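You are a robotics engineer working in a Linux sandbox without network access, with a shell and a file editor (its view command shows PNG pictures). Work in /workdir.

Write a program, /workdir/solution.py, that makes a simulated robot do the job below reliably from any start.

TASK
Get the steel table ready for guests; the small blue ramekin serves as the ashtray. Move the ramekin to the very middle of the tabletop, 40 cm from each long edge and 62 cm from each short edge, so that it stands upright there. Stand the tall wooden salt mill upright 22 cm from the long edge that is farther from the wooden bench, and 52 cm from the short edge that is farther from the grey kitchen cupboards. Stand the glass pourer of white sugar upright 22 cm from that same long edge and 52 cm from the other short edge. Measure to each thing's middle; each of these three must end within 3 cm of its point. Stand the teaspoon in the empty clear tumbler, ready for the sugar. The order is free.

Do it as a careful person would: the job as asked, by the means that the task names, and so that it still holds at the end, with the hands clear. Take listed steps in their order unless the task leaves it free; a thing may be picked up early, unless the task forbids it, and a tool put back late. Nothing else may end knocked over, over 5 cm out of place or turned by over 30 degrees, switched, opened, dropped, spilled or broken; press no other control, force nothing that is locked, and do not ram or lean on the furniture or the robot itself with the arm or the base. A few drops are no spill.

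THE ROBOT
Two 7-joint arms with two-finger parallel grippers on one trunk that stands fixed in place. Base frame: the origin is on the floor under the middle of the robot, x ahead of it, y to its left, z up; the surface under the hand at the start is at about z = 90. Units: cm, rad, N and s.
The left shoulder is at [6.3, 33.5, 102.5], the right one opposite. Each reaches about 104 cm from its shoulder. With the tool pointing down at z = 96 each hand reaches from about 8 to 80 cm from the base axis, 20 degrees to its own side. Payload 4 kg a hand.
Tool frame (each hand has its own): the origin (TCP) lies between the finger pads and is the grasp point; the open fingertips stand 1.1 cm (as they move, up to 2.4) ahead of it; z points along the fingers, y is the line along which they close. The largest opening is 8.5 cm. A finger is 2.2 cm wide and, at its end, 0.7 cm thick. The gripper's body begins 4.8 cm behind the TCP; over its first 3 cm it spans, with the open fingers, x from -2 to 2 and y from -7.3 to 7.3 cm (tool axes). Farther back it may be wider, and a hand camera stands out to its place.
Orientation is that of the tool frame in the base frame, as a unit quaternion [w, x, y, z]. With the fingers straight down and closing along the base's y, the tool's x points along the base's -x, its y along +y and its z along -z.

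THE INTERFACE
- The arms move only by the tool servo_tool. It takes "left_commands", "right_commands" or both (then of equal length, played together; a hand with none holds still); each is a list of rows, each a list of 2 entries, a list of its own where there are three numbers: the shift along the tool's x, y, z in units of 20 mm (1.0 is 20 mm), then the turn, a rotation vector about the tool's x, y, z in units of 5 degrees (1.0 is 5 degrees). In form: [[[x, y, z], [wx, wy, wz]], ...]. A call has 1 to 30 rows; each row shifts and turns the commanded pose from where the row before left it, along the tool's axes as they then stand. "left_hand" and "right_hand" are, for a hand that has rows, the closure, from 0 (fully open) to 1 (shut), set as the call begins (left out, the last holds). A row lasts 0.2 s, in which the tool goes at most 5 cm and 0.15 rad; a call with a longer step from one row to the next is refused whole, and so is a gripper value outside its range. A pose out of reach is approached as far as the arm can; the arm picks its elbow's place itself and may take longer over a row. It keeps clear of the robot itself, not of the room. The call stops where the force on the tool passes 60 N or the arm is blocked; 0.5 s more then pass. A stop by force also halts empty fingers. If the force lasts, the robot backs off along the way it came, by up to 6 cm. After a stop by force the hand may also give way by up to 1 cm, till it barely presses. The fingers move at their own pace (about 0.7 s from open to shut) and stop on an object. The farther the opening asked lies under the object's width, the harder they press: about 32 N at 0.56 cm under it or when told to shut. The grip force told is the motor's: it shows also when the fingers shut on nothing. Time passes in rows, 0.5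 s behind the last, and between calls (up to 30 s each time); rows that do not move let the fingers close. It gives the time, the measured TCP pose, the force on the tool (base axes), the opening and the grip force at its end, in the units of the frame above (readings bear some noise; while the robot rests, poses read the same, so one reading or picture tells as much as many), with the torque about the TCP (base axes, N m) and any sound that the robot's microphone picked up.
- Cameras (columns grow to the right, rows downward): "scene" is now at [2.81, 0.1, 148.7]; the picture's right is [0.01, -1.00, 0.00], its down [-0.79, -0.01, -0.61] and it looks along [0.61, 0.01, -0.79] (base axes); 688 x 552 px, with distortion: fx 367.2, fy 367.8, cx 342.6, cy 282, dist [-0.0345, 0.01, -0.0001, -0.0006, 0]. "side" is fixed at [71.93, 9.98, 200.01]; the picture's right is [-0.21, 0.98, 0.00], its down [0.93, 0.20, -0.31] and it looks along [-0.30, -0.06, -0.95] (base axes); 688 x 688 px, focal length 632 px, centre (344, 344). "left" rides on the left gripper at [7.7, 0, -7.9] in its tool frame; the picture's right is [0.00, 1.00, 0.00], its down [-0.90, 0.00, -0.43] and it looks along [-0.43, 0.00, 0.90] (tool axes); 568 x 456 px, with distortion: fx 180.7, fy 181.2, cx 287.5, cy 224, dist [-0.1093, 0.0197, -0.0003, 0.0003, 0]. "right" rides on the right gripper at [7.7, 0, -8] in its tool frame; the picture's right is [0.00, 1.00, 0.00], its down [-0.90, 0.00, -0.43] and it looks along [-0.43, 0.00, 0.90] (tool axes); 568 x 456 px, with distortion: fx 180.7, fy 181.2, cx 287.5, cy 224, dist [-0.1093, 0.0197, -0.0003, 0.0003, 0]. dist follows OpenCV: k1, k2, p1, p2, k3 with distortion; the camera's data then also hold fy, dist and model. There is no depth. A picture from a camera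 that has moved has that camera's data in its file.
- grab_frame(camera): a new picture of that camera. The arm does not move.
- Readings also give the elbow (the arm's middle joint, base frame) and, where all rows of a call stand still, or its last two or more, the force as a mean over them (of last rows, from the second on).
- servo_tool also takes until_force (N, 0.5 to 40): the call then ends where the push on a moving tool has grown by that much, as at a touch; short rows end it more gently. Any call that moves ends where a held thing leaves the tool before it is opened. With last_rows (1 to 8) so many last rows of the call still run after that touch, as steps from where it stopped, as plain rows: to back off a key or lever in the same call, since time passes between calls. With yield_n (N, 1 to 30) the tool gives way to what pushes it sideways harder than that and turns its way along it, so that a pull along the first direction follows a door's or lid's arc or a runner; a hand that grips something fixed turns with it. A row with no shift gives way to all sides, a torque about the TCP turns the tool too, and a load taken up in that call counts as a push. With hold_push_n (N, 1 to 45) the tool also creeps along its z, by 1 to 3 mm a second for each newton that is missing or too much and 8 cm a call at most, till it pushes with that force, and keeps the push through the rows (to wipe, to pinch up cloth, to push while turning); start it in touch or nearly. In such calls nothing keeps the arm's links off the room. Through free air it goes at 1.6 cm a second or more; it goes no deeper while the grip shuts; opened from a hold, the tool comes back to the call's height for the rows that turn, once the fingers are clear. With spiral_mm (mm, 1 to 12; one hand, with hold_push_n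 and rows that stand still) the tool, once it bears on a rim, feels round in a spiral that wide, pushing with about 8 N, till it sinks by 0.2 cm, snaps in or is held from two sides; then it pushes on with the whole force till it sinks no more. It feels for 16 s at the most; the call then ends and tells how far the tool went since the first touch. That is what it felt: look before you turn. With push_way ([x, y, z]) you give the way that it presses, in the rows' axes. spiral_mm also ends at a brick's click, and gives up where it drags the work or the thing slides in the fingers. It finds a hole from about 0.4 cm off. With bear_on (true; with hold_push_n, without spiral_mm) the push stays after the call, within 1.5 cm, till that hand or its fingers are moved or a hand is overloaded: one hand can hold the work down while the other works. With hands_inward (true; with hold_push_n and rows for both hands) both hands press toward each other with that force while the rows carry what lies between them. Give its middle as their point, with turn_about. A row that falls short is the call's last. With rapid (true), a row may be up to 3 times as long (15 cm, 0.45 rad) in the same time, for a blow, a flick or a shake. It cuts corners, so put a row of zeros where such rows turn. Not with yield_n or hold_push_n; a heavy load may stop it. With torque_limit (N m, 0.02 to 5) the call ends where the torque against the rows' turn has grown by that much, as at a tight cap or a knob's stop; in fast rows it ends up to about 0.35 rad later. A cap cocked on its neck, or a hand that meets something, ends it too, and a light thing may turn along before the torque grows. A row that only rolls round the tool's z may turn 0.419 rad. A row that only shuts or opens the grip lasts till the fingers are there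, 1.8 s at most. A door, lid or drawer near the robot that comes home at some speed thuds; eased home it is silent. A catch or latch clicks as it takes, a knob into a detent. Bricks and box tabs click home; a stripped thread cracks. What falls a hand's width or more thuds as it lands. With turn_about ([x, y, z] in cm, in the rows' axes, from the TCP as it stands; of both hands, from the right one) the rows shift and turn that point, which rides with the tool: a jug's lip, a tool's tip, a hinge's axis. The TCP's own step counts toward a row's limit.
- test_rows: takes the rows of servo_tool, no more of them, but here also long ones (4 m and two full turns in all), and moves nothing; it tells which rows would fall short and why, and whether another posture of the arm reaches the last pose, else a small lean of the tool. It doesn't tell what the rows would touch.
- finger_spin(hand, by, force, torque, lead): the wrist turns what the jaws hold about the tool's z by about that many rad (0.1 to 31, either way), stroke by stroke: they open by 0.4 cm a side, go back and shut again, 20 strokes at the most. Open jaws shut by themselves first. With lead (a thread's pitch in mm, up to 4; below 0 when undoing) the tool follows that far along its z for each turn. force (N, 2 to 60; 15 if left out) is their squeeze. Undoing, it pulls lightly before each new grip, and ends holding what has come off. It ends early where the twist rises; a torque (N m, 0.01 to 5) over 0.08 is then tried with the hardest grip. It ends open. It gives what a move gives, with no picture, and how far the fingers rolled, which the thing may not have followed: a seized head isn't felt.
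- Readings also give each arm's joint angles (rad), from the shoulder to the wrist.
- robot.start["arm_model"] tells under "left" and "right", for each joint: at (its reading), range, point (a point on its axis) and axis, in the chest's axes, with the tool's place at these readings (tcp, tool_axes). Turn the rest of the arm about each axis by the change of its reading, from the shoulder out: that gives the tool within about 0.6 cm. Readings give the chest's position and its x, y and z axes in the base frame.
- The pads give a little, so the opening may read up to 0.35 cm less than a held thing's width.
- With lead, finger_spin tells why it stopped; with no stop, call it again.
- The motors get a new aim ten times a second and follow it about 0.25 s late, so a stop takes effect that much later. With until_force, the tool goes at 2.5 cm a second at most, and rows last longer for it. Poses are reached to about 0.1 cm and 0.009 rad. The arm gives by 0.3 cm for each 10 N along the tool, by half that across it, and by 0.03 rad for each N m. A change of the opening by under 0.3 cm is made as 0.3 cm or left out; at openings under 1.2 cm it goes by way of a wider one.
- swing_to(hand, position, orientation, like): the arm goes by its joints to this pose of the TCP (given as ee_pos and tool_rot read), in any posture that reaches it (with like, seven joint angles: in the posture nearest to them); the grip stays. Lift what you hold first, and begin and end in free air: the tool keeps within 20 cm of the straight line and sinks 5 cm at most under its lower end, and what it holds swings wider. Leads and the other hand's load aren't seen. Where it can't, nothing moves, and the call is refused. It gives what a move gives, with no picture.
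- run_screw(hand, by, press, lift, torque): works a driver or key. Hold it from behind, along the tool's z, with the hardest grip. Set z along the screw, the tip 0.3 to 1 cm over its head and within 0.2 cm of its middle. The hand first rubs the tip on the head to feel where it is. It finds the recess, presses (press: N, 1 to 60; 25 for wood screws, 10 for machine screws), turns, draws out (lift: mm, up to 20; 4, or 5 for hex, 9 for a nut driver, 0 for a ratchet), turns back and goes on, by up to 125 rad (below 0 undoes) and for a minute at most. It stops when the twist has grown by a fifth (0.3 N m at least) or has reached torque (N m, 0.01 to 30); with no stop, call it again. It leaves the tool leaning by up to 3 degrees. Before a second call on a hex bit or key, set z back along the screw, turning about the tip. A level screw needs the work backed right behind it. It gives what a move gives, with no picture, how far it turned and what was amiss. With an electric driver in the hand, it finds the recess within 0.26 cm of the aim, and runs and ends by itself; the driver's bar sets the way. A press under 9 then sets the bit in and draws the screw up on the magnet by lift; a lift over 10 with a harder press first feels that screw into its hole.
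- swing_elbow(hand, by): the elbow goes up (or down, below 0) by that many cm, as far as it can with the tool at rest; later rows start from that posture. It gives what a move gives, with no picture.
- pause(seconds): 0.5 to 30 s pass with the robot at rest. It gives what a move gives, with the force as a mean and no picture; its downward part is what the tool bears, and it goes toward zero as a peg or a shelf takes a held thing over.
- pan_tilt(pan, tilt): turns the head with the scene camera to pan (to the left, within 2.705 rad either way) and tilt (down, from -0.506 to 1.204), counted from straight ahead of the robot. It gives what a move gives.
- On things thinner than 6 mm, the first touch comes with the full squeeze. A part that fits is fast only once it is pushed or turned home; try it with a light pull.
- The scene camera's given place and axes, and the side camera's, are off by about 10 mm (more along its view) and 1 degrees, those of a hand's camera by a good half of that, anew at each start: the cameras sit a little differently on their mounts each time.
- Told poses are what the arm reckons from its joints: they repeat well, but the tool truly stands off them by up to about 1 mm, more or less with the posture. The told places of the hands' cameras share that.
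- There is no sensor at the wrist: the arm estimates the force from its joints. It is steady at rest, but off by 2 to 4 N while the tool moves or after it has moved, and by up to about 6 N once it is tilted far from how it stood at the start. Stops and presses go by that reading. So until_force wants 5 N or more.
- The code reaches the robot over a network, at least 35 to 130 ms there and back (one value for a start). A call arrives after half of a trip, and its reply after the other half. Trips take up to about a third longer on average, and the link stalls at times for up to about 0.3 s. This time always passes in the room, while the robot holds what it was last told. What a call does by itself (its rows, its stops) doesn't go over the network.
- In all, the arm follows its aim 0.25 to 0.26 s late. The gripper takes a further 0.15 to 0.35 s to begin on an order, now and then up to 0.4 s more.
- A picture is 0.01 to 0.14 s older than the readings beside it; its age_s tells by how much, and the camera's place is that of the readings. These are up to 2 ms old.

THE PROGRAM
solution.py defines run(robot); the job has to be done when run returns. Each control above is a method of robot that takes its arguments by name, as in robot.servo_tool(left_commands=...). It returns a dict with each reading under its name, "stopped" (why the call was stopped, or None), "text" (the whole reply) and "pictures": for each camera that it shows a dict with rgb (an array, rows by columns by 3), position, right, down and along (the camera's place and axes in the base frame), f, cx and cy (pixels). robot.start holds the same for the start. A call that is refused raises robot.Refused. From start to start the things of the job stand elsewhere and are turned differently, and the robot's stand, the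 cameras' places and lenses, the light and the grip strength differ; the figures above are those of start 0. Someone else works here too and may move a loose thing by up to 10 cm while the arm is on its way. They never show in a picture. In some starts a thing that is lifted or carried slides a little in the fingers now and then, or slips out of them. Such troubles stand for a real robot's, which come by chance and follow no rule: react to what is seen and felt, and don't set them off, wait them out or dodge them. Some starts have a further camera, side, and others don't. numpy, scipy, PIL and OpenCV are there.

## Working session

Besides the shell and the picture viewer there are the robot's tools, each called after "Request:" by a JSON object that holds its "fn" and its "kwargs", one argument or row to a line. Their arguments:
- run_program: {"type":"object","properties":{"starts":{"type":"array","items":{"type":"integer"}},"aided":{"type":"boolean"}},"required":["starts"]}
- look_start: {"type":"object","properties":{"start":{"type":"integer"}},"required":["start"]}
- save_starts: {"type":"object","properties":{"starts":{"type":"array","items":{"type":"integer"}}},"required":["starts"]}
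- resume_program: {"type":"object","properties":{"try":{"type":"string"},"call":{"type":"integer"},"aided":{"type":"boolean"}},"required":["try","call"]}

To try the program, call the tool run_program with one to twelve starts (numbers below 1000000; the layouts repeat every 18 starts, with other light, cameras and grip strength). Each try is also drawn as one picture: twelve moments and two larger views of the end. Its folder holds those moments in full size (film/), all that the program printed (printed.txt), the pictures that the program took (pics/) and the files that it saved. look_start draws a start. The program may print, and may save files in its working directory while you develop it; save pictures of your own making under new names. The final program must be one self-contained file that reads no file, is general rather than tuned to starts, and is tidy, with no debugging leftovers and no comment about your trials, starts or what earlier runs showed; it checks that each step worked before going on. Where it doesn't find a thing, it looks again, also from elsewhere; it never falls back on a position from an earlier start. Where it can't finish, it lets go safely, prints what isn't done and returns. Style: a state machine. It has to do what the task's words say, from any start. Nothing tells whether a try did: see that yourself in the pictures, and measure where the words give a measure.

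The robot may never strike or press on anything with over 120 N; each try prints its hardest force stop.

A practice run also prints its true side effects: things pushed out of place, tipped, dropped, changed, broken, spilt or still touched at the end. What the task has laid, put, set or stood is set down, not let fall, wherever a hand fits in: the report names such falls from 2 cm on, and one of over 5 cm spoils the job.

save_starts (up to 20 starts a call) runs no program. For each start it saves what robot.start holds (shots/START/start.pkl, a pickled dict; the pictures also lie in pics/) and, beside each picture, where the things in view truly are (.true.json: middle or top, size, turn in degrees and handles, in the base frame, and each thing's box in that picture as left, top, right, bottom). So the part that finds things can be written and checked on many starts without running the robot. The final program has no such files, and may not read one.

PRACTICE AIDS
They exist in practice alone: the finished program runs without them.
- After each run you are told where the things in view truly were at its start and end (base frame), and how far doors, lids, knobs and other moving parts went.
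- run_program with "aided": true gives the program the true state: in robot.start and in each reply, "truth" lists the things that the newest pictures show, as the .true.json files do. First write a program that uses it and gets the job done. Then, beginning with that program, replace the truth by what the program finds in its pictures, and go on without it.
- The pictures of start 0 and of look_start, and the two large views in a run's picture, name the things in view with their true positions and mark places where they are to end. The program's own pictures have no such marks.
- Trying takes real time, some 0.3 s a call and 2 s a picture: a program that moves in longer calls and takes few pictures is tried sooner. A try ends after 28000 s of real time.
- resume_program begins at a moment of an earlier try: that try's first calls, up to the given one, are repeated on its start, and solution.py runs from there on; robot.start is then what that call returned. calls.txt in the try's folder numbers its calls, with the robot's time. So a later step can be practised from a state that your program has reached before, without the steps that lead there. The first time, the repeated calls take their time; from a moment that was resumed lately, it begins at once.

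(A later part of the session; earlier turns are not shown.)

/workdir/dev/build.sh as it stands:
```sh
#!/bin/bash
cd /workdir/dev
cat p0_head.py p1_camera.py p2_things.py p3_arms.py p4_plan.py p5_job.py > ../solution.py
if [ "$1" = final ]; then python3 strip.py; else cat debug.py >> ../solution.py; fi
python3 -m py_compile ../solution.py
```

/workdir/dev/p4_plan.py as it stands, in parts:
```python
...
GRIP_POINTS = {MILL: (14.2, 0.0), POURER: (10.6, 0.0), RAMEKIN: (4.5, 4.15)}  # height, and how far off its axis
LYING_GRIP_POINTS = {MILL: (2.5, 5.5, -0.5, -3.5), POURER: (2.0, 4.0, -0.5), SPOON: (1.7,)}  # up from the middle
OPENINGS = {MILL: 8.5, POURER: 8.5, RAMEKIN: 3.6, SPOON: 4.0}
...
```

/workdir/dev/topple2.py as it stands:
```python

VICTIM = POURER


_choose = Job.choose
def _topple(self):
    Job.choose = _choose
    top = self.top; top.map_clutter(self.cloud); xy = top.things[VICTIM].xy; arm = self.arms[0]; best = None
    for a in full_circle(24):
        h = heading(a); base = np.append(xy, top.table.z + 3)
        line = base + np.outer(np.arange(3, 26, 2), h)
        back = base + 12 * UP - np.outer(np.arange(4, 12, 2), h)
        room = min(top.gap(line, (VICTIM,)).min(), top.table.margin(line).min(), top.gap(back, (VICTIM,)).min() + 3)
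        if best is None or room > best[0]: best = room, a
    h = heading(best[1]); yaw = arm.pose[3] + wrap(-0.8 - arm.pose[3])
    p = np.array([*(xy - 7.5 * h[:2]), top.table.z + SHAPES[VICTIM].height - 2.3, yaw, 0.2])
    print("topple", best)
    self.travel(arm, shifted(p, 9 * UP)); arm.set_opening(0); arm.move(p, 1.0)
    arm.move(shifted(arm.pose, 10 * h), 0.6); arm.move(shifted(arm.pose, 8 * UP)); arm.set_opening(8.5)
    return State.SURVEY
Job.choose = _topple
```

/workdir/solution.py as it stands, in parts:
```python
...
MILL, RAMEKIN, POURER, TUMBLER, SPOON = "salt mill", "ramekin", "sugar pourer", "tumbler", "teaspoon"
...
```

Request:
{"fn": "run_program", "kwargs": {
  "starts": [36,38,42,46,54,56,60,64]
}}

```text
start 36: the program ran to its end; ended at 304 s after 176 calls; force stops 0; side effects: none; picture: runs/021_start36/film.png
truly, at the start (base frame, cm): ramekin middle [52.1, 0.4, 92.3], turned -163.0 degrees; steel table top [70.0, 0.0, 90.0], turned -90.0 degrees; salt mill middle [54.5, -23.0, 99.0], turned -91.0 degrees; sugar pourer middle [38.0, 43.1, 96.7], turned -113.0 degrees; teaspoon middle [39.3, 6.2, 90.7], turned -51.0 degrees; tumbler middle [33.9, -33.3, 94.6], turned 171.0 degrees; basil sprig middle [61.2, 36.3, 99.7], turned -111.0 degrees; basil sprig middle [57.0, 42.6, 98.9], turned -85.0 degrees
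truly, at the end (base frame, cm): ramekin middle [70.3, 0.5, 92.3], turned -156.0 degrees; steel table top [70.0, 0.0, 90.0], turned -90.0 degrees; salt mill middle [52.3, 10.3, 99.0], turned -13.0 degrees; sugar pourer middle [52.2, -9.9, 96.7], turned -113.0 degrees; teaspoon middle [34.3, -32.0, 96.8], turned -90.0 degrees; tumbler middle [33.9, -33.3, 94.6], turned 171.0 degrees; basil sprig middle [60.3, 45.4, 99.9], turned -103.0 degrees; basil sprig middle [57.0, 42.6, 98.9], turned -85.0 degrees
truly, parts that move: kitchen scale tare button slides from 0 (shut) to 2 (open) mm: -0 at the start, -0 to -0 on the way, -0 at the end
mill grip point -0.5
topple (np.float64(8.478545461115216), np.float64(4.1887902047863905))
The table is ready.

start 38: the program ran to its end; ended at 281 s after 185 calls; force stops 0; side effects: none; picture: runs/021_start38/film.png
truly, at the start (base frame, cm): ramekin middle [58.6, 5.8, 92.3], turned -49.0 degrees; steel table top [75.0, 0.0, 90.0], turned -90.0 degrees; salt mill middle [58.6, -14.0, 99.0], turned -2.0 degrees; sugar pourer middle [51.3, 36.8, 96.7], turned 175.0 degrees; teaspoon middle [39.8, 7.1, 90.7], turned 112.0 degrees; tumbler middle [51.5, -52.7, 94.6], turned -80.0 degrees; basil sprig middle [66.2, 36.3, 99.7], turned -111.0 degrees; basil sprig middle [62.0, 42.6, 98.9], turned -85.0 degrees
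truly, at the end (base frame, cm): ramekin middle [75.4, 0.6, 92.3], turned -41.0 degrees; steel table top [75.0, 0.0, 90.0], turned -90.0 degrees; salt mill middle [57.1, 10.3, 99.0], turned 87.0 degrees; sugar pourer middle [57.3, -9.7, 96.7], turned 175.0 degrees; teaspoon middle [51.7, -53.9, 96.7], turned 103.0 degrees; tumbler middle [51.5, -52.7, 94.6], turned -80.0 degrees
truly, parts that move: kitchen scale tare button slides from 0 (shut) to 2 (open) mm: -0 at the start, -0 to -0 on the way, -0 at the end
mill grip point -0.5
topple (np.float64(10.777091062813316), np.float64(4.1887902047863905))
The table is ready.

start 42: the program ran to its end; ended at 323 s after 191 calls; force stops 0; side effects: none; picture: runs/021_start42/film.png
truly, at the start (base frame, cm): ramekin middle [35.8, 22.6, 92.3], turned 101.0 degrees; steel table top [70.0, 0.0, 90.0], turned -90.0 degrees; salt mill middle [36.0, -31.7, 99.0], turned 42.0 degrees; sugar pourer middle [49.6, 20.0, 96.7], turned -178.0 degrees; teaspoon middle [35.8, 7.6, 90.7], turned -51.0 degrees; tumbler middle [56.7, -41.6, 94.6], turned -14.0 degrees; basil sprig middle [61.2, 36.3, 99.7], turned -111.0 degrees; basil sprig middle [57.0, 42.6, 98.9], turned -85.0 degrees
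truly, at the end (base frame, cm): ramekin middle [70.2, 0.5, 92.3], turned 106.0 degrees; steel table top [70.0, 0.0, 90.0], turned -90.0 degrees; salt mill middle [52.2, 9.8, 99.0], turned 80.0 degrees; sugar pourer middle [52.2, -9.8, 96.7], turned -177.0 degrees; teaspoon middle [57.4, -40.5, 96.7], turned -108.0 degrees; tumbler middle [56.7, -41.6, 94.6], turned -14.0 degrees; basil sprig middle [60.3, 45.4, 99.9], turned -103.0 degrees; basil sprig middle [57.0, 42.6, 98.9], turned -85.0 degrees
truly, parts that move: kitchen scale tare button slides from 0 (shut) to 2 (open) mm: -0 at the start, -0 to -0 on the way, -0 at the end
mill grip point -0.5
topple (np.float64(8.0), np.float64(0.7853981633974483))
The table is ready.

start 46: the program ran to its end; ended at 319 s after 214 calls; force stops 0; side effects: none; picture: runs/021_start46/film.png
truly, at the start (base frame, cm): ramekin middle [50.7, 17.9, 92.3], turned -146.0 degrees; steel table top [70.0, 0.0, 90.0], turned -90.0 degrees; salt mill middle [33.1, -8.6, 99.0], turned -158.0 degrees; sugar pourer middle [46.3, 39.1, 96.7], turned 161.0 degrees; teaspoon middle [47.7, 0.4, 90.7], turned 159.0 degrees; tumbler middle [52.1, -45.9, 94.6], turned 19.0 degrees; basil sprig middle [61.2, 36.3, 99.7], turned -111.0 degrees; basil sprig middle [57.0, 42.6, 98.9], turned -85.0 degrees; basil sprig middle [60.3, 45.4, 99.9], turned -103.0 degrees; basil sprig middle [67.7, 39.4, 98.6], turned -92.0 degrees
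truly, at the end (base frame, cm): ramekin middle [70.4, 0.6, 92.3], turned -155.0 degrees; steel table top [70.0, 0.0, 90.0], turned -90.0 degrees; salt mill middle [52.2, 10.2, 99.0], turned -162.0 degrees; sugar pourer middle [52.1, -9.9, 96.7], turned 160.0 degrees; teaspoon middle [52.9, -46.9, 96.7], turned 135.0 degrees; tumbler middle [52.1, -45.9, 94.6], turned 19.0 degrees; basil sprig middle [60.3, 45.4, 99.9], turned -103.0 degrees; basil sprig middle [57.0, 42.6, 98.9], turned -85.0 degrees
truly, parts that move: kitchen scale tare button slides from 0 (shut) to 2 (open) mm: -0 at the start, -0 to -0 on the way, -0 at the end
mill grip point -3.5
topple (np.float64(5.64770661403832), np.float64(5.759586531581287))
The table is ready.

start 54: the program ran to its end; ended at 319 s after 214 calls; force stops 0; side effects: none; picture: runs/021_start54/film.png
truly, at the start (base frame, cm): ramekin middle [52.1, 0.4, 92.3], turned -163.0 degrees; steel table top [70.0, 0.0, 90.0], turned -90.0 degrees; salt mill middle [54.5, -23.0, 99.0], turned -91.0 degrees; sugar pourer middle [38.0, 43.1, 96.7], turned -113.0 degrees; teaspoon middle [39.3, 6.2, 90.7], turned -51.0 degrees; tumbler middle [33.9, -33.3, 94.6], turned 171.0 degrees; basil sprig middle [61.2, 36.3, 99.7], turned -111.0 degrees; basil sprig middle [57.0, 42.6, 98.9], turned -85.0 degrees
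truly, at the end (base frame, cm): ramekin middle [70.4, 0.4, 92.3], turned 155.0 degrees; steel table top [70.0, 0.0, 90.0], turned -90.0 degrees; salt mill middle [52.2, 10.4, 99.0], turned -5.0 degrees; sugar pourer middle [52.0, -10.0, 96.7], turned -112.0 degrees; teaspoon middle [34.0, -32.0, 96.7], turned -88.0 degrees; tumbler middle [33.9, -33.3, 94.6], turned 171.0 degrees; basil sprig middle [60.3, 45.4, 99.9], turned -103.0 degrees; basil sprig middle [57.0, 42.6, 98.9], turned -85.0 degrees
truly, parts that move: kitchen scale tare button slides from 0 (shut) to 2 (open) mm: -0 at the start, -0 to -0 on the way, -0 at the end
mill grip point -0.5
topple (np.float64(8.336800782207936), np.float64(4.1887902047863905))
The table is ready.

start 56: the program ran to its end; ended at 418 s after 257 calls; force stops 0; side effects: none; picture: runs/021_start56/film.png
truly, at the start (base frame, cm): ramekin middle [58.6, 5.8, 92.3], turned -49.0 degrees; steel table top [75.0, 0.0, 90.0], turned -90.0 degrees; salt mill middle [58.6, -14.0, 99.0], turned -2.0 degrees; sugar pourer middle [51.3, 36.8, 96.7], turned 175.0 degrees; teaspoon middle [39.8, 7.1, 90.7], turned 112.0 degrees; tumbler middle [51.5, -52.7, 94.6], turned -80.0 degrees; basil sprig middle [66.2, 36.3, 99.7], turned -111.0 degrees; basil sprig middle [62.0, 42.6, 98.9], turned -85.0 degrees
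truly, at the end (base frame, cm): ramekin middle [75.5, 0.6, 92.3], turned -44.0 degrees; steel table top [75.0, 0.0, 90.0], turned -90.0 degrees; salt mill middle [57.2, 10.2, 99.0], turned 58.0 degrees; sugar pourer middle [57.3, -9.7, 96.7], turned 150.0 degrees; teaspoon middle [52.7, -52.3, 96.7], turned -154.0 degrees; tumbler middle [51.5, -52.7, 94.6], turned -80.0 degrees
truly, parts that move: kitchen scale tare button slides from 0 (shut) to 2 (open) mm: -0 at the start, -0 to -0 on the way, -0 at the end
mill grip point 5.5
topple (np.float64(9.0), np.float64(4.1887902047863905))
The table is ready.

start 60: the program ran to its end; ended at 446 s after 285 calls; force stops 0; side effects: none; picture: runs/021_start60/film.png
truly, at the start (base frame, cm): ramekin middle [35.8, 22.6, 92.3], turned 101.0 degrees; steel table top [70.0, 0.0, 90.0], turned -90.0 degrees; salt mill middle [36.0, -31.7, 99.0], turned 42.0 degrees; sugar pourer middle [49.6, 20.0, 96.7], turned -178.0 degrees; teaspoon middle [35.8, 7.6, 90.7], turned -51.0 degrees; tumbler middle [56.7, -41.6, 94.6], turned -14.0 degrees; basil sprig middle [61.2, 36.3, 99.7], turned -111.0 degrees; basil sprig middle [57.0, 42.6, 98.9], turned -85.0 degrees
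truly, at the end (base frame, cm): ramekin middle [70.3, 0.5, 92.3], turned 107.0 degrees; steel table top [70.0, 0.0, 90.0], turned -90.0 degrees; salt mill middle [52.3, 9.7, 99.0], turned 65.0 degrees; sugar pourer middle [51.9, -9.9, 96.7], turned -160.0 degrees; teaspoon middle [56.9, -40.4, 96.7], turned -106.0 degrees; tumbler middle [56.7, -41.6, 94.6], turned -14.0 degrees; basil sprig middle [60.3, 45.4, 99.9], turned -103.0 degrees; basil sprig middle [57.0, 42.6, 98.9], turned -85.0 degrees
truly, parts that move: kitchen scale tare button slides from 0 (shut) to 2 (open) mm: -0 at the start, -0 to -0 on the way, -0 at the end
mill grip point 5.5
topple (np.float64(8.02241936206666), np.float64(0.7853981633974483))
The table is ready.

start 64: the program ran to its end; ended at 356 s after 234 calls; force stops 0; side effects: none; picture: runs/021_start64/film.png
truly, at the start (base frame, cm): ramekin middle [50.7, 17.9, 92.3], turned -146.0 degrees; steel table top [70.0, 0.0, 90.0], turned -90.0 degrees; salt mill middle [33.1, -8.6, 99.0], turned -158.0 degrees; sugar pourer middle [46.3, 39.1, 96.7], turned 161.0 degrees; teaspoon middle [47.7, 0.4, 90.7], turned 159.0 degrees; tumbler middle [52.1, -45.9, 94.6], turned 19.0 degrees; basil sprig middle [61.2, 36.3, 99.7], turned -111.0 degrees; basil sprig middle [57.0, 42.6, 98.9], turned -85.0 degrees
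truly, at the end (base frame, cm): ramekin middle [70.6, -0.1, 92.3], turned -153.0 degrees; steel table top [70.0, 0.0, 90.0], turned -90.0 degrees; salt mill middle [52.5, 10.1, 99.0], turned -149.0 degrees; sugar pourer middle [52.4, -9.8, 96.7], turned 146.0 degrees; teaspoon middle [53.0, -46.8, 96.7], turned 135.0 degrees; tumbler middle [52.1, -45.9, 94.6], turned 19.0 degrees; basil sprig middle [60.3, 45.4, 99.9], turned -103.0 degrees; basil sprig middle [57.0, 42.6, 98.9], turned -85.0 degrees
truly, parts that move: kitchen scale tare button slides from 0 (shut) to 2 (open) mm: -0 at the start, -0 to -0 on the way, -0 at the end
mill grip point -0.5
topple (np.float64(5.492836770777423), np.float64(5.759586531581287))
The salt mill slipped out of the fingers.
The table is ready.
```

```bash
cd /workdir; for s in 46 56 60 64; do echo == $s; grep -vE "^(disturbed|look)" runs/021_start$s/log.txt | cut -c1-170 | grep -E "plan|SET_DOWN|RISE|REROUTE|LET_GO|slid|grip|match" | head -70; done; cat /tmp/r0.txt /tmp/r1.txt | grep -E "STUCK|Error"; wc -l /tmp/r?.txt
```

```text
== 46
 119.9 #63 State.LET_GO | J [-0.36 -0.12  0.51  1.42  0.07  1.62 -0.06] [0.33 0.23 0.22 2.25 1.55 0.63 0.9 ]
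 169.0 #98 State.SET_DOWN 
 173.3 #99 State.LET_GO | J [-0.36 -0.12  0.51  1.42  0.07  1.62 -0.06] [ 0.32  0.85 -0.4   0.99  0.26  1.01  0.15]
 208.7 #126 State.REROUTE | J [-0.36 -0.12  0.51  1.42  0.07  1.62 -0.06] [ 0.33  0.66 -0.23  1.29 -0.25  1.37 -1.08]
 216.0 #132 State.SET_DOWN 
 221.1 #133 State.LET_GO | J [-0.36 -0.12  0.51  1.42  0.07  1.62 -0.06] [ 1.34  0.93  0.31  1.38  0.83  1.42 -2.27]
 256.4 #161 State.SET_DOWN 
 261.0 #162 State.LET_GO | J [ 0.23  0.47 -0.65  1.42  0.64  1.31 -1.51] [ 0.88 -0.53  0.96  1.42  0.61  1.84 -0.69]
 302.9 #201 State.SET_DOWN 
 307.6 #202 State.LET_GO | J [ 0.48  0.63 -0.71  1.38  0.87  1.03 -1.13] [ 0.88 -0.53  0.96  1.42  0.61  1.84 -0.69]
== 56
 112.7 #48 State.SET_DOWN 
 118.0 #49 State.LET_GO | J [-0.19 -0.13  0.64  1.41  0.1   1.63 -0.09] [ 0.28  0.87 -0.36  1.    0.18  0.83  0.24]
 155.6 #70 State.REROUTE | J [-0.19 -0.13  0.64  1.41  0.1   1.63 -0.09] [-0.04  0.33  0.14  1.9  -0.6   0.85  1.6 ]
 158.8 #73 State.REROUTE | J [-0.19 -0.13  0.64  1.41  0.1   1.63 -0.09] [-0.02  0.26  0.16  1.8  -0.52  1.    1.48]
 167.7 #79 State.SET_DOWN 
 172.8 #80 State.LET_GO | J [-0.19 -0.13  0.64  1.41  0.1   1.63 -0.09] [0.89 0.5  0.17 1.9  1.08 1.35 0.77]
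 210.0 #97 State.LET_GO | J [-0.19 -0.13  0.64  1.41  0.1   1.63 -0.09] [ 0.57  0.51 -0.23  1.43 -0.06  1.16  1.26]
 278.1 #139 State.LET_GO | J [-0.19 -0.13  0.64  1.41  0.1   1.63 -0.09] [-1.    0.52 -0.03  1.97 -1.3   1.14  2.4 ]
 320.9 #173 State.SET_DOWN 
 325.6 #174 State.LET_GO | J [-0.19 -0.13  0.64  1.41  0.1   1.63 -0.09] [ 0.46  0.69 -0.5   1.01  0.34  1.16 -0.1 ]
 354.6 #197 State.REROUTE | J [ 0.13  0.05  0.28  1.96 -0.15  0.65  0.24] [-0.4  -0.12  0.48  1.42  0.07  1.63 -0.07]
 357.0 #200 State.SET_DOWN 
 360.8 #202 State.LET_GO | J [-0.04  0.04  0.35  1.97 -0.43  0.78  0.9 ] [-0.4  -0.12  0.48  1.42  0.07  1.63 -0.07]
 401.7 #240 State.SET_DOWN 
 406.6 #241 State.LET_GO | J [ 0.69  0.69 -0.35  1.15  0.69  1.1  -1.18] [-0.4  -0.12  0.48  1.42  0.07  1.63 -0.07]
== 60
 138.0 #60 State.LET_GO | J [-0.21 -0.13  0.62  1.41  0.1   1.63 -0.1 ] [-0.86  0.76 -0.43  1.37 -0.61  1.37 -1.11]
 195.3 #99 State.SET_DOWN 
 200.0 #100 State.LET_GO | J [-0.21 -0.13  0.62  1.41  0.1   1.63 -0.1 ] [ 0.07  1.02 -1.06  0.98  0.79  1.17  0.17]
 244.9 #124 State.REROUTE | J [-0.21 -0.13  0.62  1.41  0.1   1.63 -0.1 ] [ 0.4   0.45 -0.06  1.63  0.14  1.24  0.48]
 247.8 #127 State.REROUTE | J [-0.21 -0.13  0.62  1.41  0.1   1.63 -0.1 ] [ 0.4   0.41 -0.07  1.51  0.13  1.41  0.51]
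 250.5 #130 State.REROUTE | J [-0.21 -0.13  0.62  1.41  0.1   1.63 -0.1 ] [ 0.35  0.32 -0.12  1.65  0.2   1.33  0.78]
 257.6 #136 State.SET_DOWN 
 262.8 #137 State.LET_GO | J [-0.21 -0.13  0.62  1.41  0.1   1.63 -0.1 ] [-0.53  0.57  0.06  2.07 -0.97  1.67  2.75]
 307.5 #169 State.SET_DOWN 
 312.8 #170 State.LET_GO | J [-0.21 -0.13  0.62  1.41  0.1   1.63 -0.1 ] [ 0.67  0.59  0.05  1.11 -0.27  1.18  0.74]
 348.5 #199 State.REROUTE | J [ 0.48 -0.11 -0.17  2.05  0.11  0.87 -0.36] [ 0.15 -0.18  0.89  1.42  0.18  1.65 -0.18]
 350.2 #202 State.SET_DOWN 
 353.4 #204 State.LET_GO | J [ 0.47 -0.1  -0.2   2.04  0.15  0.89 -0.48] [ 0.15 -0.18  0.89  1.42  0.18  1.65 -0.18]
 383.0 #226 State.REROUTE | J [-0.05 -0.15  0.73  1.42  0.14  1.63 -0.14] [ 0.88  0.43 -0.34  1.46  0.41  1.01 -0.82]
 384.8 #229 State.SET_DOWN 
 389.4 #231 State.LET_GO | J [-0.05 -0.15  0.73  1.42  0.14  1.63 -0.14] [ 0.89  0.44 -0.33  1.45  0.41  1.03 -0.82]
 430.8 #266 State.SET_DOWN 
 435.4 #267 State.LET_GO | J [-0.05 -0.15  0.73  1.42  0.14  1.63 -0.14] [ 0.18  0.33 -0.35  1.68  0.13  0.81 -0.04]
== 64
 122.1 #63 State.LET_GO | J [-0.27 -0.12  0.58  1.42  0.09  1.63 -0.09] [0.41 0.24 0.32 2.23 1.54 0.61 0.92]
 155.1 #80 State.LET_GO | J [-0.27 -0.12  0.58  1.42  0.09  1.63 -0.09] [ 0.72  0.7  -0.46  1.14  0.43  1.05 -0.4 ]
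 200.9 #113 State.SET_DOWN 
 206.1 #114 State.LET_GO | J [ 0.46  0.91 -0.04  0.77 -0.08  1.28  0.59] [-0.1  -0.15  0.71  1.43  0.12  1.63 -0.12]
 242.3 #140 State.RISE 
 243.7 #141 State.LET_GO | J [-0.18 -0.13  0.64  1.42  0.1   1.63 -0.1 ] [ 0.28  0.38  0.13  1.63 -0.39  1.4  -0.83]
 289.5 #180 State.SET_DOWN 
 294.1 #181 State.LET_GO | J [-0.19 -0.13  0.64  1.42  0.1   1.63 -0.1 ] [ 1.54  1.03  0.74  1.16  0.57  1.21 -1.83]
 339.7 #221 State.SET_DOWN 
 344.4 #222 State.LET_GO | J [ 0.76  0.5  -0.07  1.45  0.24  0.75 -0.43] [ 0.87 -0.53  0.95  1.42  0.61  1.85 -0.69]
64 tea [-16.9 -37.4] 378 ram sug sal STUCK ['teaspoon'] 23
29 sal [-11.1  10.6] 106 sug STUCK ['salt mill'] 10
95 sal [-13.7  17.4] 91  STUCK ['salt mill'] 7
97 sal [-26.4 -28.5] 270 sug STUCK ['salt mill'] 10
  54 /tmp/r0.txt
  54 /tmp/r1.txt
 108 total
```

```bash
cd /workdir; for s in 56 60; do echo == $s; cut -c1-150 runs/021_start$s/log.txt | sed 's/| J.*//' | awk '$1>120 && $1<400' | grep -vE "State.(APPROACH|AIM|CLOSE_IN|CHOOSE|SURVEY)" | head -90; done
```

```text
== 56
 130.4 #55 seen sal(53.8 -23.0 238/0 s0.72) ram(75.9 0.6 s0.70) sug(51.4 36.9 s0.70) tum(51.6 -52.8 s0.65) tea(40.3 7.3 112/0 s0.54) 
 130.4 #55 test right every row is in reach 
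 130.4 #55 PLAN salt mill right lean 24 side 1 cost 14.8 grasp [ 50.93 -27.68  92.79   1.02   0.42] release [ 56.93  10.26 104.48   2.88  -1.15] legs 
 143.5 #58 seen sal(53.3 -22.9 239/0 s0.81) ram(75.6 0.8 s0.85) sug(51.3 36.9 s0.70) tum(51.7 -52.8 s0.65) tea(40.3 7.3 112/0 s0.54) 
 145.8 #60 seen sal(53.4 -22.9 240/0 s0.73) 
 145.8 #61 seen ram(75.9 0.6 s0.69) sug(51.4 36.9 s0.69) tum(51.7 -52.8 s0.63) tea(40.3 7.2 112/0 s0.54) 
 148.6 #64 seen sal(53.4 -22.9 239/0 s0.68) 
 148.6 #64 State.GRIP 
 152.0 #65 down [ 50.59 -27.65  92.79   1.04   0.42] | at [ 50.53 -27.6   92.74   1.04   0.42] F [-3.7, 0.2, 2.2] w 8.51
 154.1 #66 shut | at [ 50.53 -27.62  92.75   1.04   0.42] F [-3.1, -0.2, 2.1] w 4.64
 154.1 #67 like None 
 154.1 #67 State.CARRY 
 155.6 #68 leg None | at [ 50.56 -27.62  94.76   1.04   0.42] F [-3.7, 0.3, -1.4] w 4.64
 155.6 #70 like 0.38 
 155.6 #70 seen ram(75.8 0.6 s0.69) sug(51.4 36.9 s0.69) tum(51.7 -52.8 s0.64) tea(40.3 7.3 112/0 s0.54) 
 155.6 #70 State.REROUTE 
 155.6 #70 test right every row is in reach 
 155.6 #70 PLAN salt mill right lean 24 side 1 cost 13.2 grasp [ 50.56 -27.62  94.76   1.04   0.42] release [ 50.23 -28.69 104.48   2.09  -1.15] legs 
 155.6 #70 State.CARRY 
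 158.8 #71 leg None | at [ 50.58 -27.64 100.3    1.04   0.42] F [-3.7, -0.2, -0.4] w 4.64
 158.8 #73 like 0.05 
 158.8 #73 seen ram(75.8 0.6 s0.68) sug(51.4 36.9 s0.69) tum(51.7 -52.8 s0.65) tea(40.3 7.3 112/0 s0.54) 
 158.8 #73 State.REROUTE 
 158.8 #73 test right every row is in reach 
 158.8 #73 PLAN salt mill right lean 24 side 1 cost 5.1 grasp [ 50.58 -27.64 100.3    1.04   0.42] release [ 50.25 -28.71 104.48   2.09  -1.15] legs 2
 158.8 #73 State.CARRY 
 162.2 #74 leg None | at [ 50.39 -28.18 100.28   1.56   0.42] F [-2.7, 1.0, 0.9] w 4.64
 162.2 #76 like 0.95 
 162.2 #76 seen ram(75.8 0.6 s0.70) sug(51.4 37.0 s0.70) tum(51.7 -52.8 s0.65) tea(40.3 7.3 112/0 s0.55) 
 162.2 #76 State.CARRY 
 167.7 #77 leg None | at [ 50.29 -28.6  107.88   2.09  -1.15] F [0.3, -1.7, -5.6] w 4.64
 167.7 #79 like 0.27 
 167.7 #79 seen ram(75.8 1.3 s0.34) sug(51.3 36.9 s0.70) tumNone tea(40.3 7.4 112/0 s0.52) 
 167.7 #79 State.SET_DOWN 
 172.8 #80 set [ 50.25 -28.71 104.48   2.09  -1.15] stopped in row 20 (right hand): touch;  | at [ 50.32 -28.61 103.87   2.1   -1.15] F [0.7, -1.3, -1
 172.8 #80 State.LET_GO 
 189.6 #87 seen sal(53.1 -33.0 s0.74) ram(75.8 0.6 s0.71) sug(51.4 36.9 s0.69) tum(51.7 -52.8 s0.63) tea(40.3 7.3 112/0 s0.54) 
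 189.6 #87 test right every row is in reach 
 189.6 #87 PLAN teaspoon right lean 10 side 1 cost 11.9 grasp [41.07  5.3  92.58  1.95  0.17] release [ 52.01 -53.15  99.95   2.36  -0.92] legs 7 top 
 204.0 #91 seen sal(53.1 -33.0 s0.75) ram(75.8 0.7 s0.57) sug(51.4 37.0 s0.69) tum(51.7 -52.6 s0.59) tea(40.3 7.2 112/0 s0.54) 
 206.4 #93 seen tea(39.8 7.1 115/0 s0.56) 
 206.4 #94 seen sal(53.2 -33.0 s0.75) ram(76.3 0.7 s0.47) sug(51.4 37.0 s0.70) tum(52.0 -52.6 s0.60) 
 210.0 #97 seen teaNone 
 210.0 #97 State.LET_GO 
 225.6 #104 seen sal(53.2 -33.0 s0.75) ram(75.9 0.6 s0.69) sug(51.4 36.9 s0.70) tum(51.7 -52.7 s0.64) tea(45.4 4.1 124/0 s0.64) 
 225.6 #104 test right every row is in reach 
 225.6 #104 PLAN teaspoon right lean 0 side -1 cost 17.2 grasp [46.34  2.72 92.43 -0.97 -0.  ] release [ 52.03 -52.49  99.9    0.52   1.09] legs 6 top
 237.8 #107 seen sal(53.2 -33.0 s0.74) ram(76.2 0.8 s0.50) sug(51.4 37.0 s0.69) tumNone tea(45.0 4.2 122/0 s0.58) 
 240.0 #109 seen tea(45.1 4.3 122/0 s0.65) 
 240.0 #110 seen sal(53.2 -33.0 s0.75) ramNone sug(51.3 36.9 s0.69) tumNone 
 243.8 #113 seen tea(45.0 4.4 122/0 s0.57) 
 243.8 #113 State.GRIP 
 250.6 #115 down [45.99  2.89 92.43 -1.01 -0.  ] | at [46.02  2.91 92.26 -1.01  0.01] F [-2.3, -1.6, 1.7] w 4.0
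 252.0 #116 shut | at [46.03  2.95 92.42 -1.01  0.01] F [-3.1, -1.1, 3.2] w 0.73
 252.0 #117 like None 
 252.0 #117 State.CARRY 
 253.5 #118 leg None | at [45.98  2.94 94.24 -1.01  0.  ] F [-2.6, -0.5, -1.2] w 0.73
 253.5 #120 like 0.83 
 253.5 #120 seen sal(53.2 -33.0 s0.75) ramNone sug(51.3 36.9 s0.70) tumNone 
 253.5 #120 State.CARRY 
 256.4 #121 leg None | at [ 46.33   2.7  105.17  -0.98   0.  ] F [-2.4, -1.2, -1.1] w 0.73
 256.4 #123 like 0.72 
 256.4 #123 seen sal(53.2 -33.0 s0.75) ramNone sug(51.4 37.0 s0.70) tumNone 
 256.4 #123 State.CARRY 
 259.5 #124 leg None | at [ 44.37  -9.88 105.12  -0.66  -0.  ] F [-2.3, 0.0, -1.7] w 0.73
 259.5 #126 like 0.83 
 259.5 #126 seen sal(53.1 -33.0 s0.76) ram(75.9 0.6 s0.72) sug(51.4 36.9 s0.70) tum(51.6 -52.8 s0.66) 
 259.5 #126 State.CARRY 
 262.6 #127 leg None | at [ 42.28 -22.24 105.11  -0.34  -0.  ] F [-3.4, 1.3, -0.1] w 0.73
 262.6 #129 like 0.9 
 262.6 #129 seen sal(53.4 -32.9 s0.51) ram(75.9 0.6 s0.70) sug(51.3 36.9 s0.70) tum(51.6 -52.9 s0.65) 
 262.6 #129 State.CARRY 
 265.8 #130 leg None | at [ 40.24 -34.8  105.05  -0.02   0.  ] F [-1.6, -0.1, 2.0] w 0.73
 265.8 #132 like 0.94 
 265.8 #132 seen sal(53.2 -33.0 s0.75) ram(75.9 0.6 s0.70) sug(51.3 36.9 s0.70) tum(51.5 -52.8 s0.79) 
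 265.8 #132 State.CARRY 
 268.8 #133 leg None | at [ 47.36 -43.02 108.42   0.25   0.55] F [-5.0, 1.4, 0.5] w 0.73
 268.8 #135 like 0.9 
 268.8 #135 seen sal(53.2 -32.8 s0.78) ram(75.5 1.0 s0.80) sug(51.4 37.0 s0.70) tum(51.5 -52.8 s0.90) 
 268.8 #135 State.CARRY 
 271.9 #136 leg None | at [ 54.48 -51.05 111.52   0.52   1.09] F [-7.2, -0.4, -1.0] w 0.73
 271.9 #138 like 0.72 
 271.9 #138 seen sal(52.9 -33.1 s0.85) ram(75.9 0.6 s0.70) sug(51.4 37.0 s0.70) tum(52.0 -52.9 s0.64) 
 271.9 #138 State.INSERT 
 278.1 #139 set [ 52.03 -52.49  99.9    0.52   1.09] None | at [ 52.16 -52.41  99.93   0.52   1.09] F [-3.8, -0.5, 1.4] w 0.73
 278.1 #139 State.LET_GO 
 282.9 #142 State.CHECK_SPOON 
 282.9 #143 home (51.9 -52.6 204/-68 s0.24) 
 290.9 #146 seen sal(53.2 -33.0 s0.75) ram(75.9 0.7 s0.70) sug(51.3 36.9 s0.70) tum(51.7 -52.7 s0.53) 
 290.9 #146 test right every row is in reach 
== 60
 120.8 #45 leg None | at [ 42.12   1.25 105.25  -1.05   0.17] F [-0.7, -1.5, -2.4] w 0.76
 120.8 #47 like 0.79 
 120.8 #47 seen sal(41.6 -22.5 59/0 s0.77) ram(36.1 22.6 s0.72) sug(50.0 20.2 s0.69) tum(56.6 -41.3 s0.61) 
 120.8 #47 State.CARRY 
 123.6 #48 leg None | at [ 49.23  -6.93 105.2   -1.25   0.17] F [-1.4, -1.1, -1.1] w 0.76
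 123.6 #50 like 0.79 
 123.6 #50 seen sal(41.7 -22.5 59/0 s0.79) ram(36.1 22.6 s0.73) sug(50.0 20.2 s0.70) tum(56.6 -41.3 s0.63) 
 123.6 #50 State.CARRY 
 126.3 #51 leg None | at [ 51.95 -17.25 107.35  -1.45  -0.19] F [-1.7, -1.3, -1.1] w 0.76
 126.3 #53 like 0.44 
 126.3 #53 seen sal(41.6 -22.5 59/0 s0.79) ram(36.2 22.6 s0.74) sug(49.9 20.2 s0.70) tum(56.6 -41.3 s0.62) 
 126.3 #53 State.CARRY 
 129.0 #54 leg None | at [ 54.85 -27.82 109.39  -1.64  -0.55] F [-0.2, 0.7, -1.2] w 0.76
 129.0 #56 like 0.35 
 129.0 #56 seen sal(41.7 -22.5 59/0 s0.78) ram(36.1 22.6 s0.76) sug(50.0 20.2 s0.70) tum(56.6 -41.3 s0.61) 
 129.0 #56 State.CARRY 
 131.9 #57 leg None | at [ 57.4  -38.27 111.57  -1.84  -0.92] F [-0.3, 0.5, 0.4] w 0.76
 131.9 #59 like 0.33 
 131.9 #59 seen sal(41.6 -22.5 59/0 s0.74) ram(36.1 22.6 s0.74) sug(50.0 20.2 s0.69) tum(56.6 -41.5 s0.75) 
 131.9 #59 State.INSERT 
 138.0 #60 set [ 56.73 -40.97  99.91  -1.83  -0.92] None | at [ 56.72 -40.99  99.92  -1.83  -0.92] F [0.4, 0.6, 2.7] w 0.71
 138.0 #60 State.LET_GO 
 143.4 #63 State.CHECK_SPOON 
 143.4 #64 home (57.3 -39.4 72/-130 s0.49) 
 152.2 #68 seen sal(41.6 -22.5 59/0 s0.77) ram(36.2 22.6 s0.74) sug(50.0 20.2 s0.70) tum(56.7 -41.4 s0.62) 
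 152.2 #68 test right every row is in reach 
 152.2 #68 PLAN ramekin right lean 20 side 1 cost 12.2 grasp [32.56 24.7  94.44  1.05  0.35] release [66.69  2.13 94.44  1.05  0.35] legs 5 top 3.5 
 171.2 #72 seen sal(41.6 -22.5 59/0 s0.76) ram(36.1 22.7 s0.75) sug(49.5 20.2 s0.72) tumNone 
 173.6 #74 seen ram(35.8 22.7 s0.86) 
 173.6 #75 seen sal(41.6 -22.5 59/0 s0.77) sug(50.0 20.1 s0.64) tumNone 
 176.9 #78 seen ram(36.0 22.6 s0.87) 
 176.9 #78 State.GRIP 
 180.2 #79 down [32.21 24.8  94.44  1.05  0.35] | at [32.21 24.81 94.53  1.05  0.35] F [-0.2, -0.5, -0.1] w 3.59
 181.4 #80 shut | at [32.2  24.81 94.57  1.05  0.35] F [0.9, -0.8, 1.0] w 0.76
 181.4 #81 like None 
 181.4 #81 State.CARRY 
 182.8 #82 leg None | at [32.23 24.76 96.55  1.05  0.35] F [-0.2, -0.7, -2.7] w 0.76
 182.8 #84 like 0.77 
 182.8 #84 seen sal(41.6 -22.5 59/0 s0.76) sugNone tumNone 
 182.8 #84 State.CARRY 
 184.5 #85 leg None | at [32.54 24.74 97.8   1.04  0.36] F [-0.8, -0.5, -3.3] w 0.76
 184.5 #87 like 0.94 
 184.5 #87 seen sal(41.6 -22.5 59/0 s0.77) sugNone tumNone 
 184.5 #87 State.CARRY 
 187.1 #88 leg None | at [37.43 15.86 97.75  1.05  0.34] F [-1.1, -0.6, -2.4] w 0.76
 187.1 #90 like 0.91 
 187.1 #90 seen sal(41.6 -22.5 59/0 s0.77) sug(49.9 20.3 s0.49) tum(56.8 -41.4 s0.59) 
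 187.1 #90 State.CARRY 
 189.8 #91 leg None | at [42.3   7.12 97.82  1.05  0.35] F [-2.3, 0.0, -2.5] w 0.76
 189.8 #93 like 0.94 
 189.8 #93 seen sal(41.6 -22.5 59/0 s0.78) sug(50.0 20.2 s0.70) tum(56.8 -41.4 s0.60) 
 189.8 #93 State.CARRY 
 192.5 #94 leg None | at [54.47  4.63 97.92  1.05  0.36] F [-1.5, -1.3, -3.3] w 0.76
 192.5 #96 like 0.92 
 192.5 #96 seen sal(41.6 -22.5 59/0 s0.79) sug(50.0 20.2 s0.71) tum(56.8 -41.4 s0.59) 
 192.5 #96 State.CARRY 
 195.3 #97 leg None | at [66.72  2.1  97.99  1.05  0.35] F [-0.9, -2.0, -1.9] w 0.76
 195.3 #99 like 0.9 
 195.3 #99 seen sal(41.7 -22.5 59/0 s0.79) sug(50.0 20.2 s0.70) tum(56.8 -41.3 s0.60) 
 195.3 #99 State.SET_DOWN 
 200.0 #100 set [66.69  2.13 94.44  1.05  0.35] stopped in row 19 (right hand): touch;  | at [66.67  2.17 94.65  1.04  0.35] F [-0.3, -1.1, -1.2] w 0.
 200.0 #100 State.LET_GO 
 223.0 #109 seen sal(41.6 -22.5 59/0 s0.78) ram(70.6 0.6 s0.73) sug(50.0 20.2 s0.72) tum(56.7 -41.4 s0.62) 
 223.0 #109 test right every row is in reach 
 223.0 #109 PLAN salt mill right lean 12 side -1 cost 15.3 grasp [ 44.44 -17.78  92.67   1.03  -0.21] release [ 52.34   9.96 104.44   1.83   1.36] leg
 233.5 #112 seen sal(41.7 -22.5 59/0 s0.79) ram(70.6 0.6 s0.74) sug(50.0 20.2 s0.72) tum(56.8 -41.4 s0.58) 
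 235.3 #114 seen sal(41.0 -23.1 58/0 s0.57) 
 235.3 #115 seen ram(70.6 0.6 s0.75) sug(50.0 20.2 s0.70) tum(56.8 -41.4 s0.60) 
 237.9 #118 seen sal(41.1 -23.0 58/0 s0.57) 
 237.9 #118 State.GRIP 
 241.4 #119 down [ 43.95 -18.44  92.67   1.01  -0.21] | at [ 44.03 -18.42  92.6    1.01  -0.21] F [-0.7, -0.7, -1.4] w 8.53
 243.5 #120 shut | at [ 44.04 -18.42  92.61   1.    -0.2 ] F [-0.5, -0.8, -1.3] w 4.68
 243.5 #121 like None 
 243.5 #121 State.CARRY 
 244.9 #122 leg None | at [ 44.   -18.48  94.71   1.    -0.2 ] F [-1.0, -1.2, -4.3] w 4.64
 244.9 #124 like 0.3 
 244.9 #124 seen ram(70.6 0.6 s0.74) sug(50.0 20.2 s0.71) tum(56.7 -41.4 s0.61) 
 244.9 #124 State.REROUTE 
 244.9 #124 test right every row is in reach 
 244.9 #124 PLAN salt mill right lean 12 side -1 cost 17.2 grasp [ 44.   -18.48  94.71   1.    -0.2 ] release [ 41.05 -23.25 104.44   1.57   1.36] leg
 244.9 #124 State.CARRY 
 247.8 #125 leg None | at [ 44.04 -18.41 100.23   1.01  -0.2 ] F [-0.9, -1.4, -3.7] w 4.64
 247.8 #127 like 0.14 
 247.8 #127 seen ram(70.6 0.6 s0.74) sug(50.0 20.2 s0.71) tum(56.8 -41.4 s0.60) 
 247.8 #127 State.REROUTE 
 247.8 #127 test right every row is in reach 
 247.8 #127 PLAN salt mill right lean 12 side -1 cost 9.2 grasp [ 44.04 -18.41 100.23   1.01  -0.2 ] release [ 41.1  -23.19 104.44   1.57   1.36] legs
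 247.8 #127 State.CARRY 
 250.5 #128 leg None | at [ 42.17 -20.89 100.21   1.31  -0.21] F [-0.1, -1.0, -2.3] w 4.64
 250.5 #130 like 0.56 
```

View /workdir/runs/021_start56/film.png

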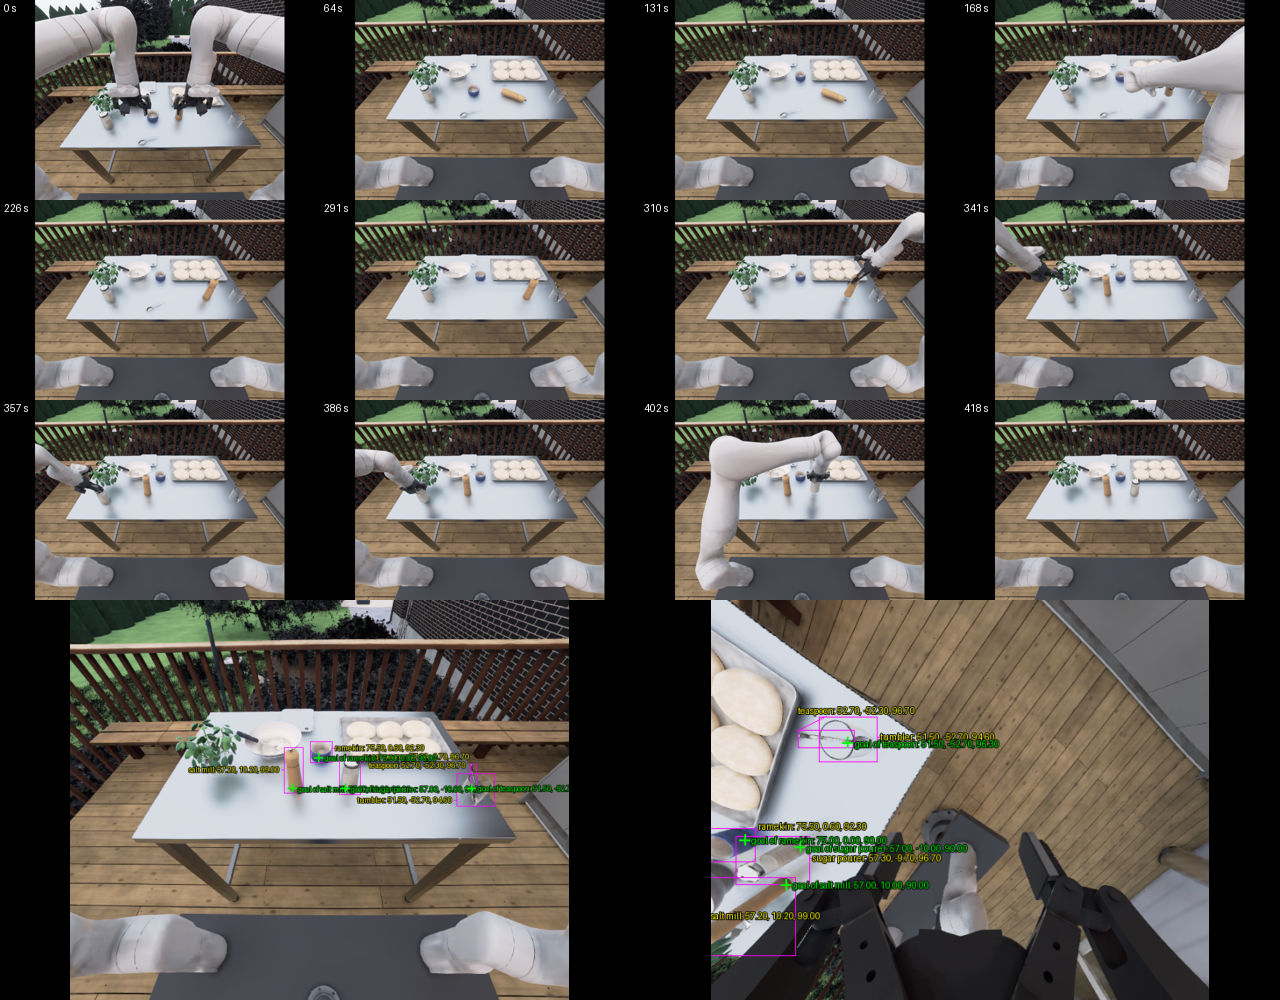

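```bash
cd /workdir/dev && sed -i 's/MILL: (2.5, 5.5, -0.5, -3.5), POURER: (2.0, 4.0, -0.5)/MILL: (2.5, -0.5, 5.5, -3.5), POURER: (2.0, -0.5, 4.0)/' p4_plan.py && grep -n LYING_GRIP_POINTS p4_plan.py && cat > pointhook.py <<'EOF'

import random as _random
_point = _random.SystemRandom().choice((4.0, -0.5))
LYING_GRIP_POINTS[POURER] = (_point,)
print("pourer grip point", _point)
EOF
sed -i 's/shifted(arm.pose, 10 \* h), 0.6/shifted(arm.pose, 11.5 * h), 0.8/' topple2.py
./build.sh && cat topple2.py pointhook.py >> ../solution.py && python3 -c "import ast;ast.parse(open('../solution.py').read())"
```

```text
10:LYING_GRIP_POINTS = {MILL: (2.5, -0.5, 5.5, -3.5), POURER: (2.0, -0.5, 4.0), SPOON: (1.7,)}  # up from the middle
78:    points, poorer_view = (LYING_GRIP_POINTS[name], 1.5) if sighting.lying else ((0.0,), 0.0)
```

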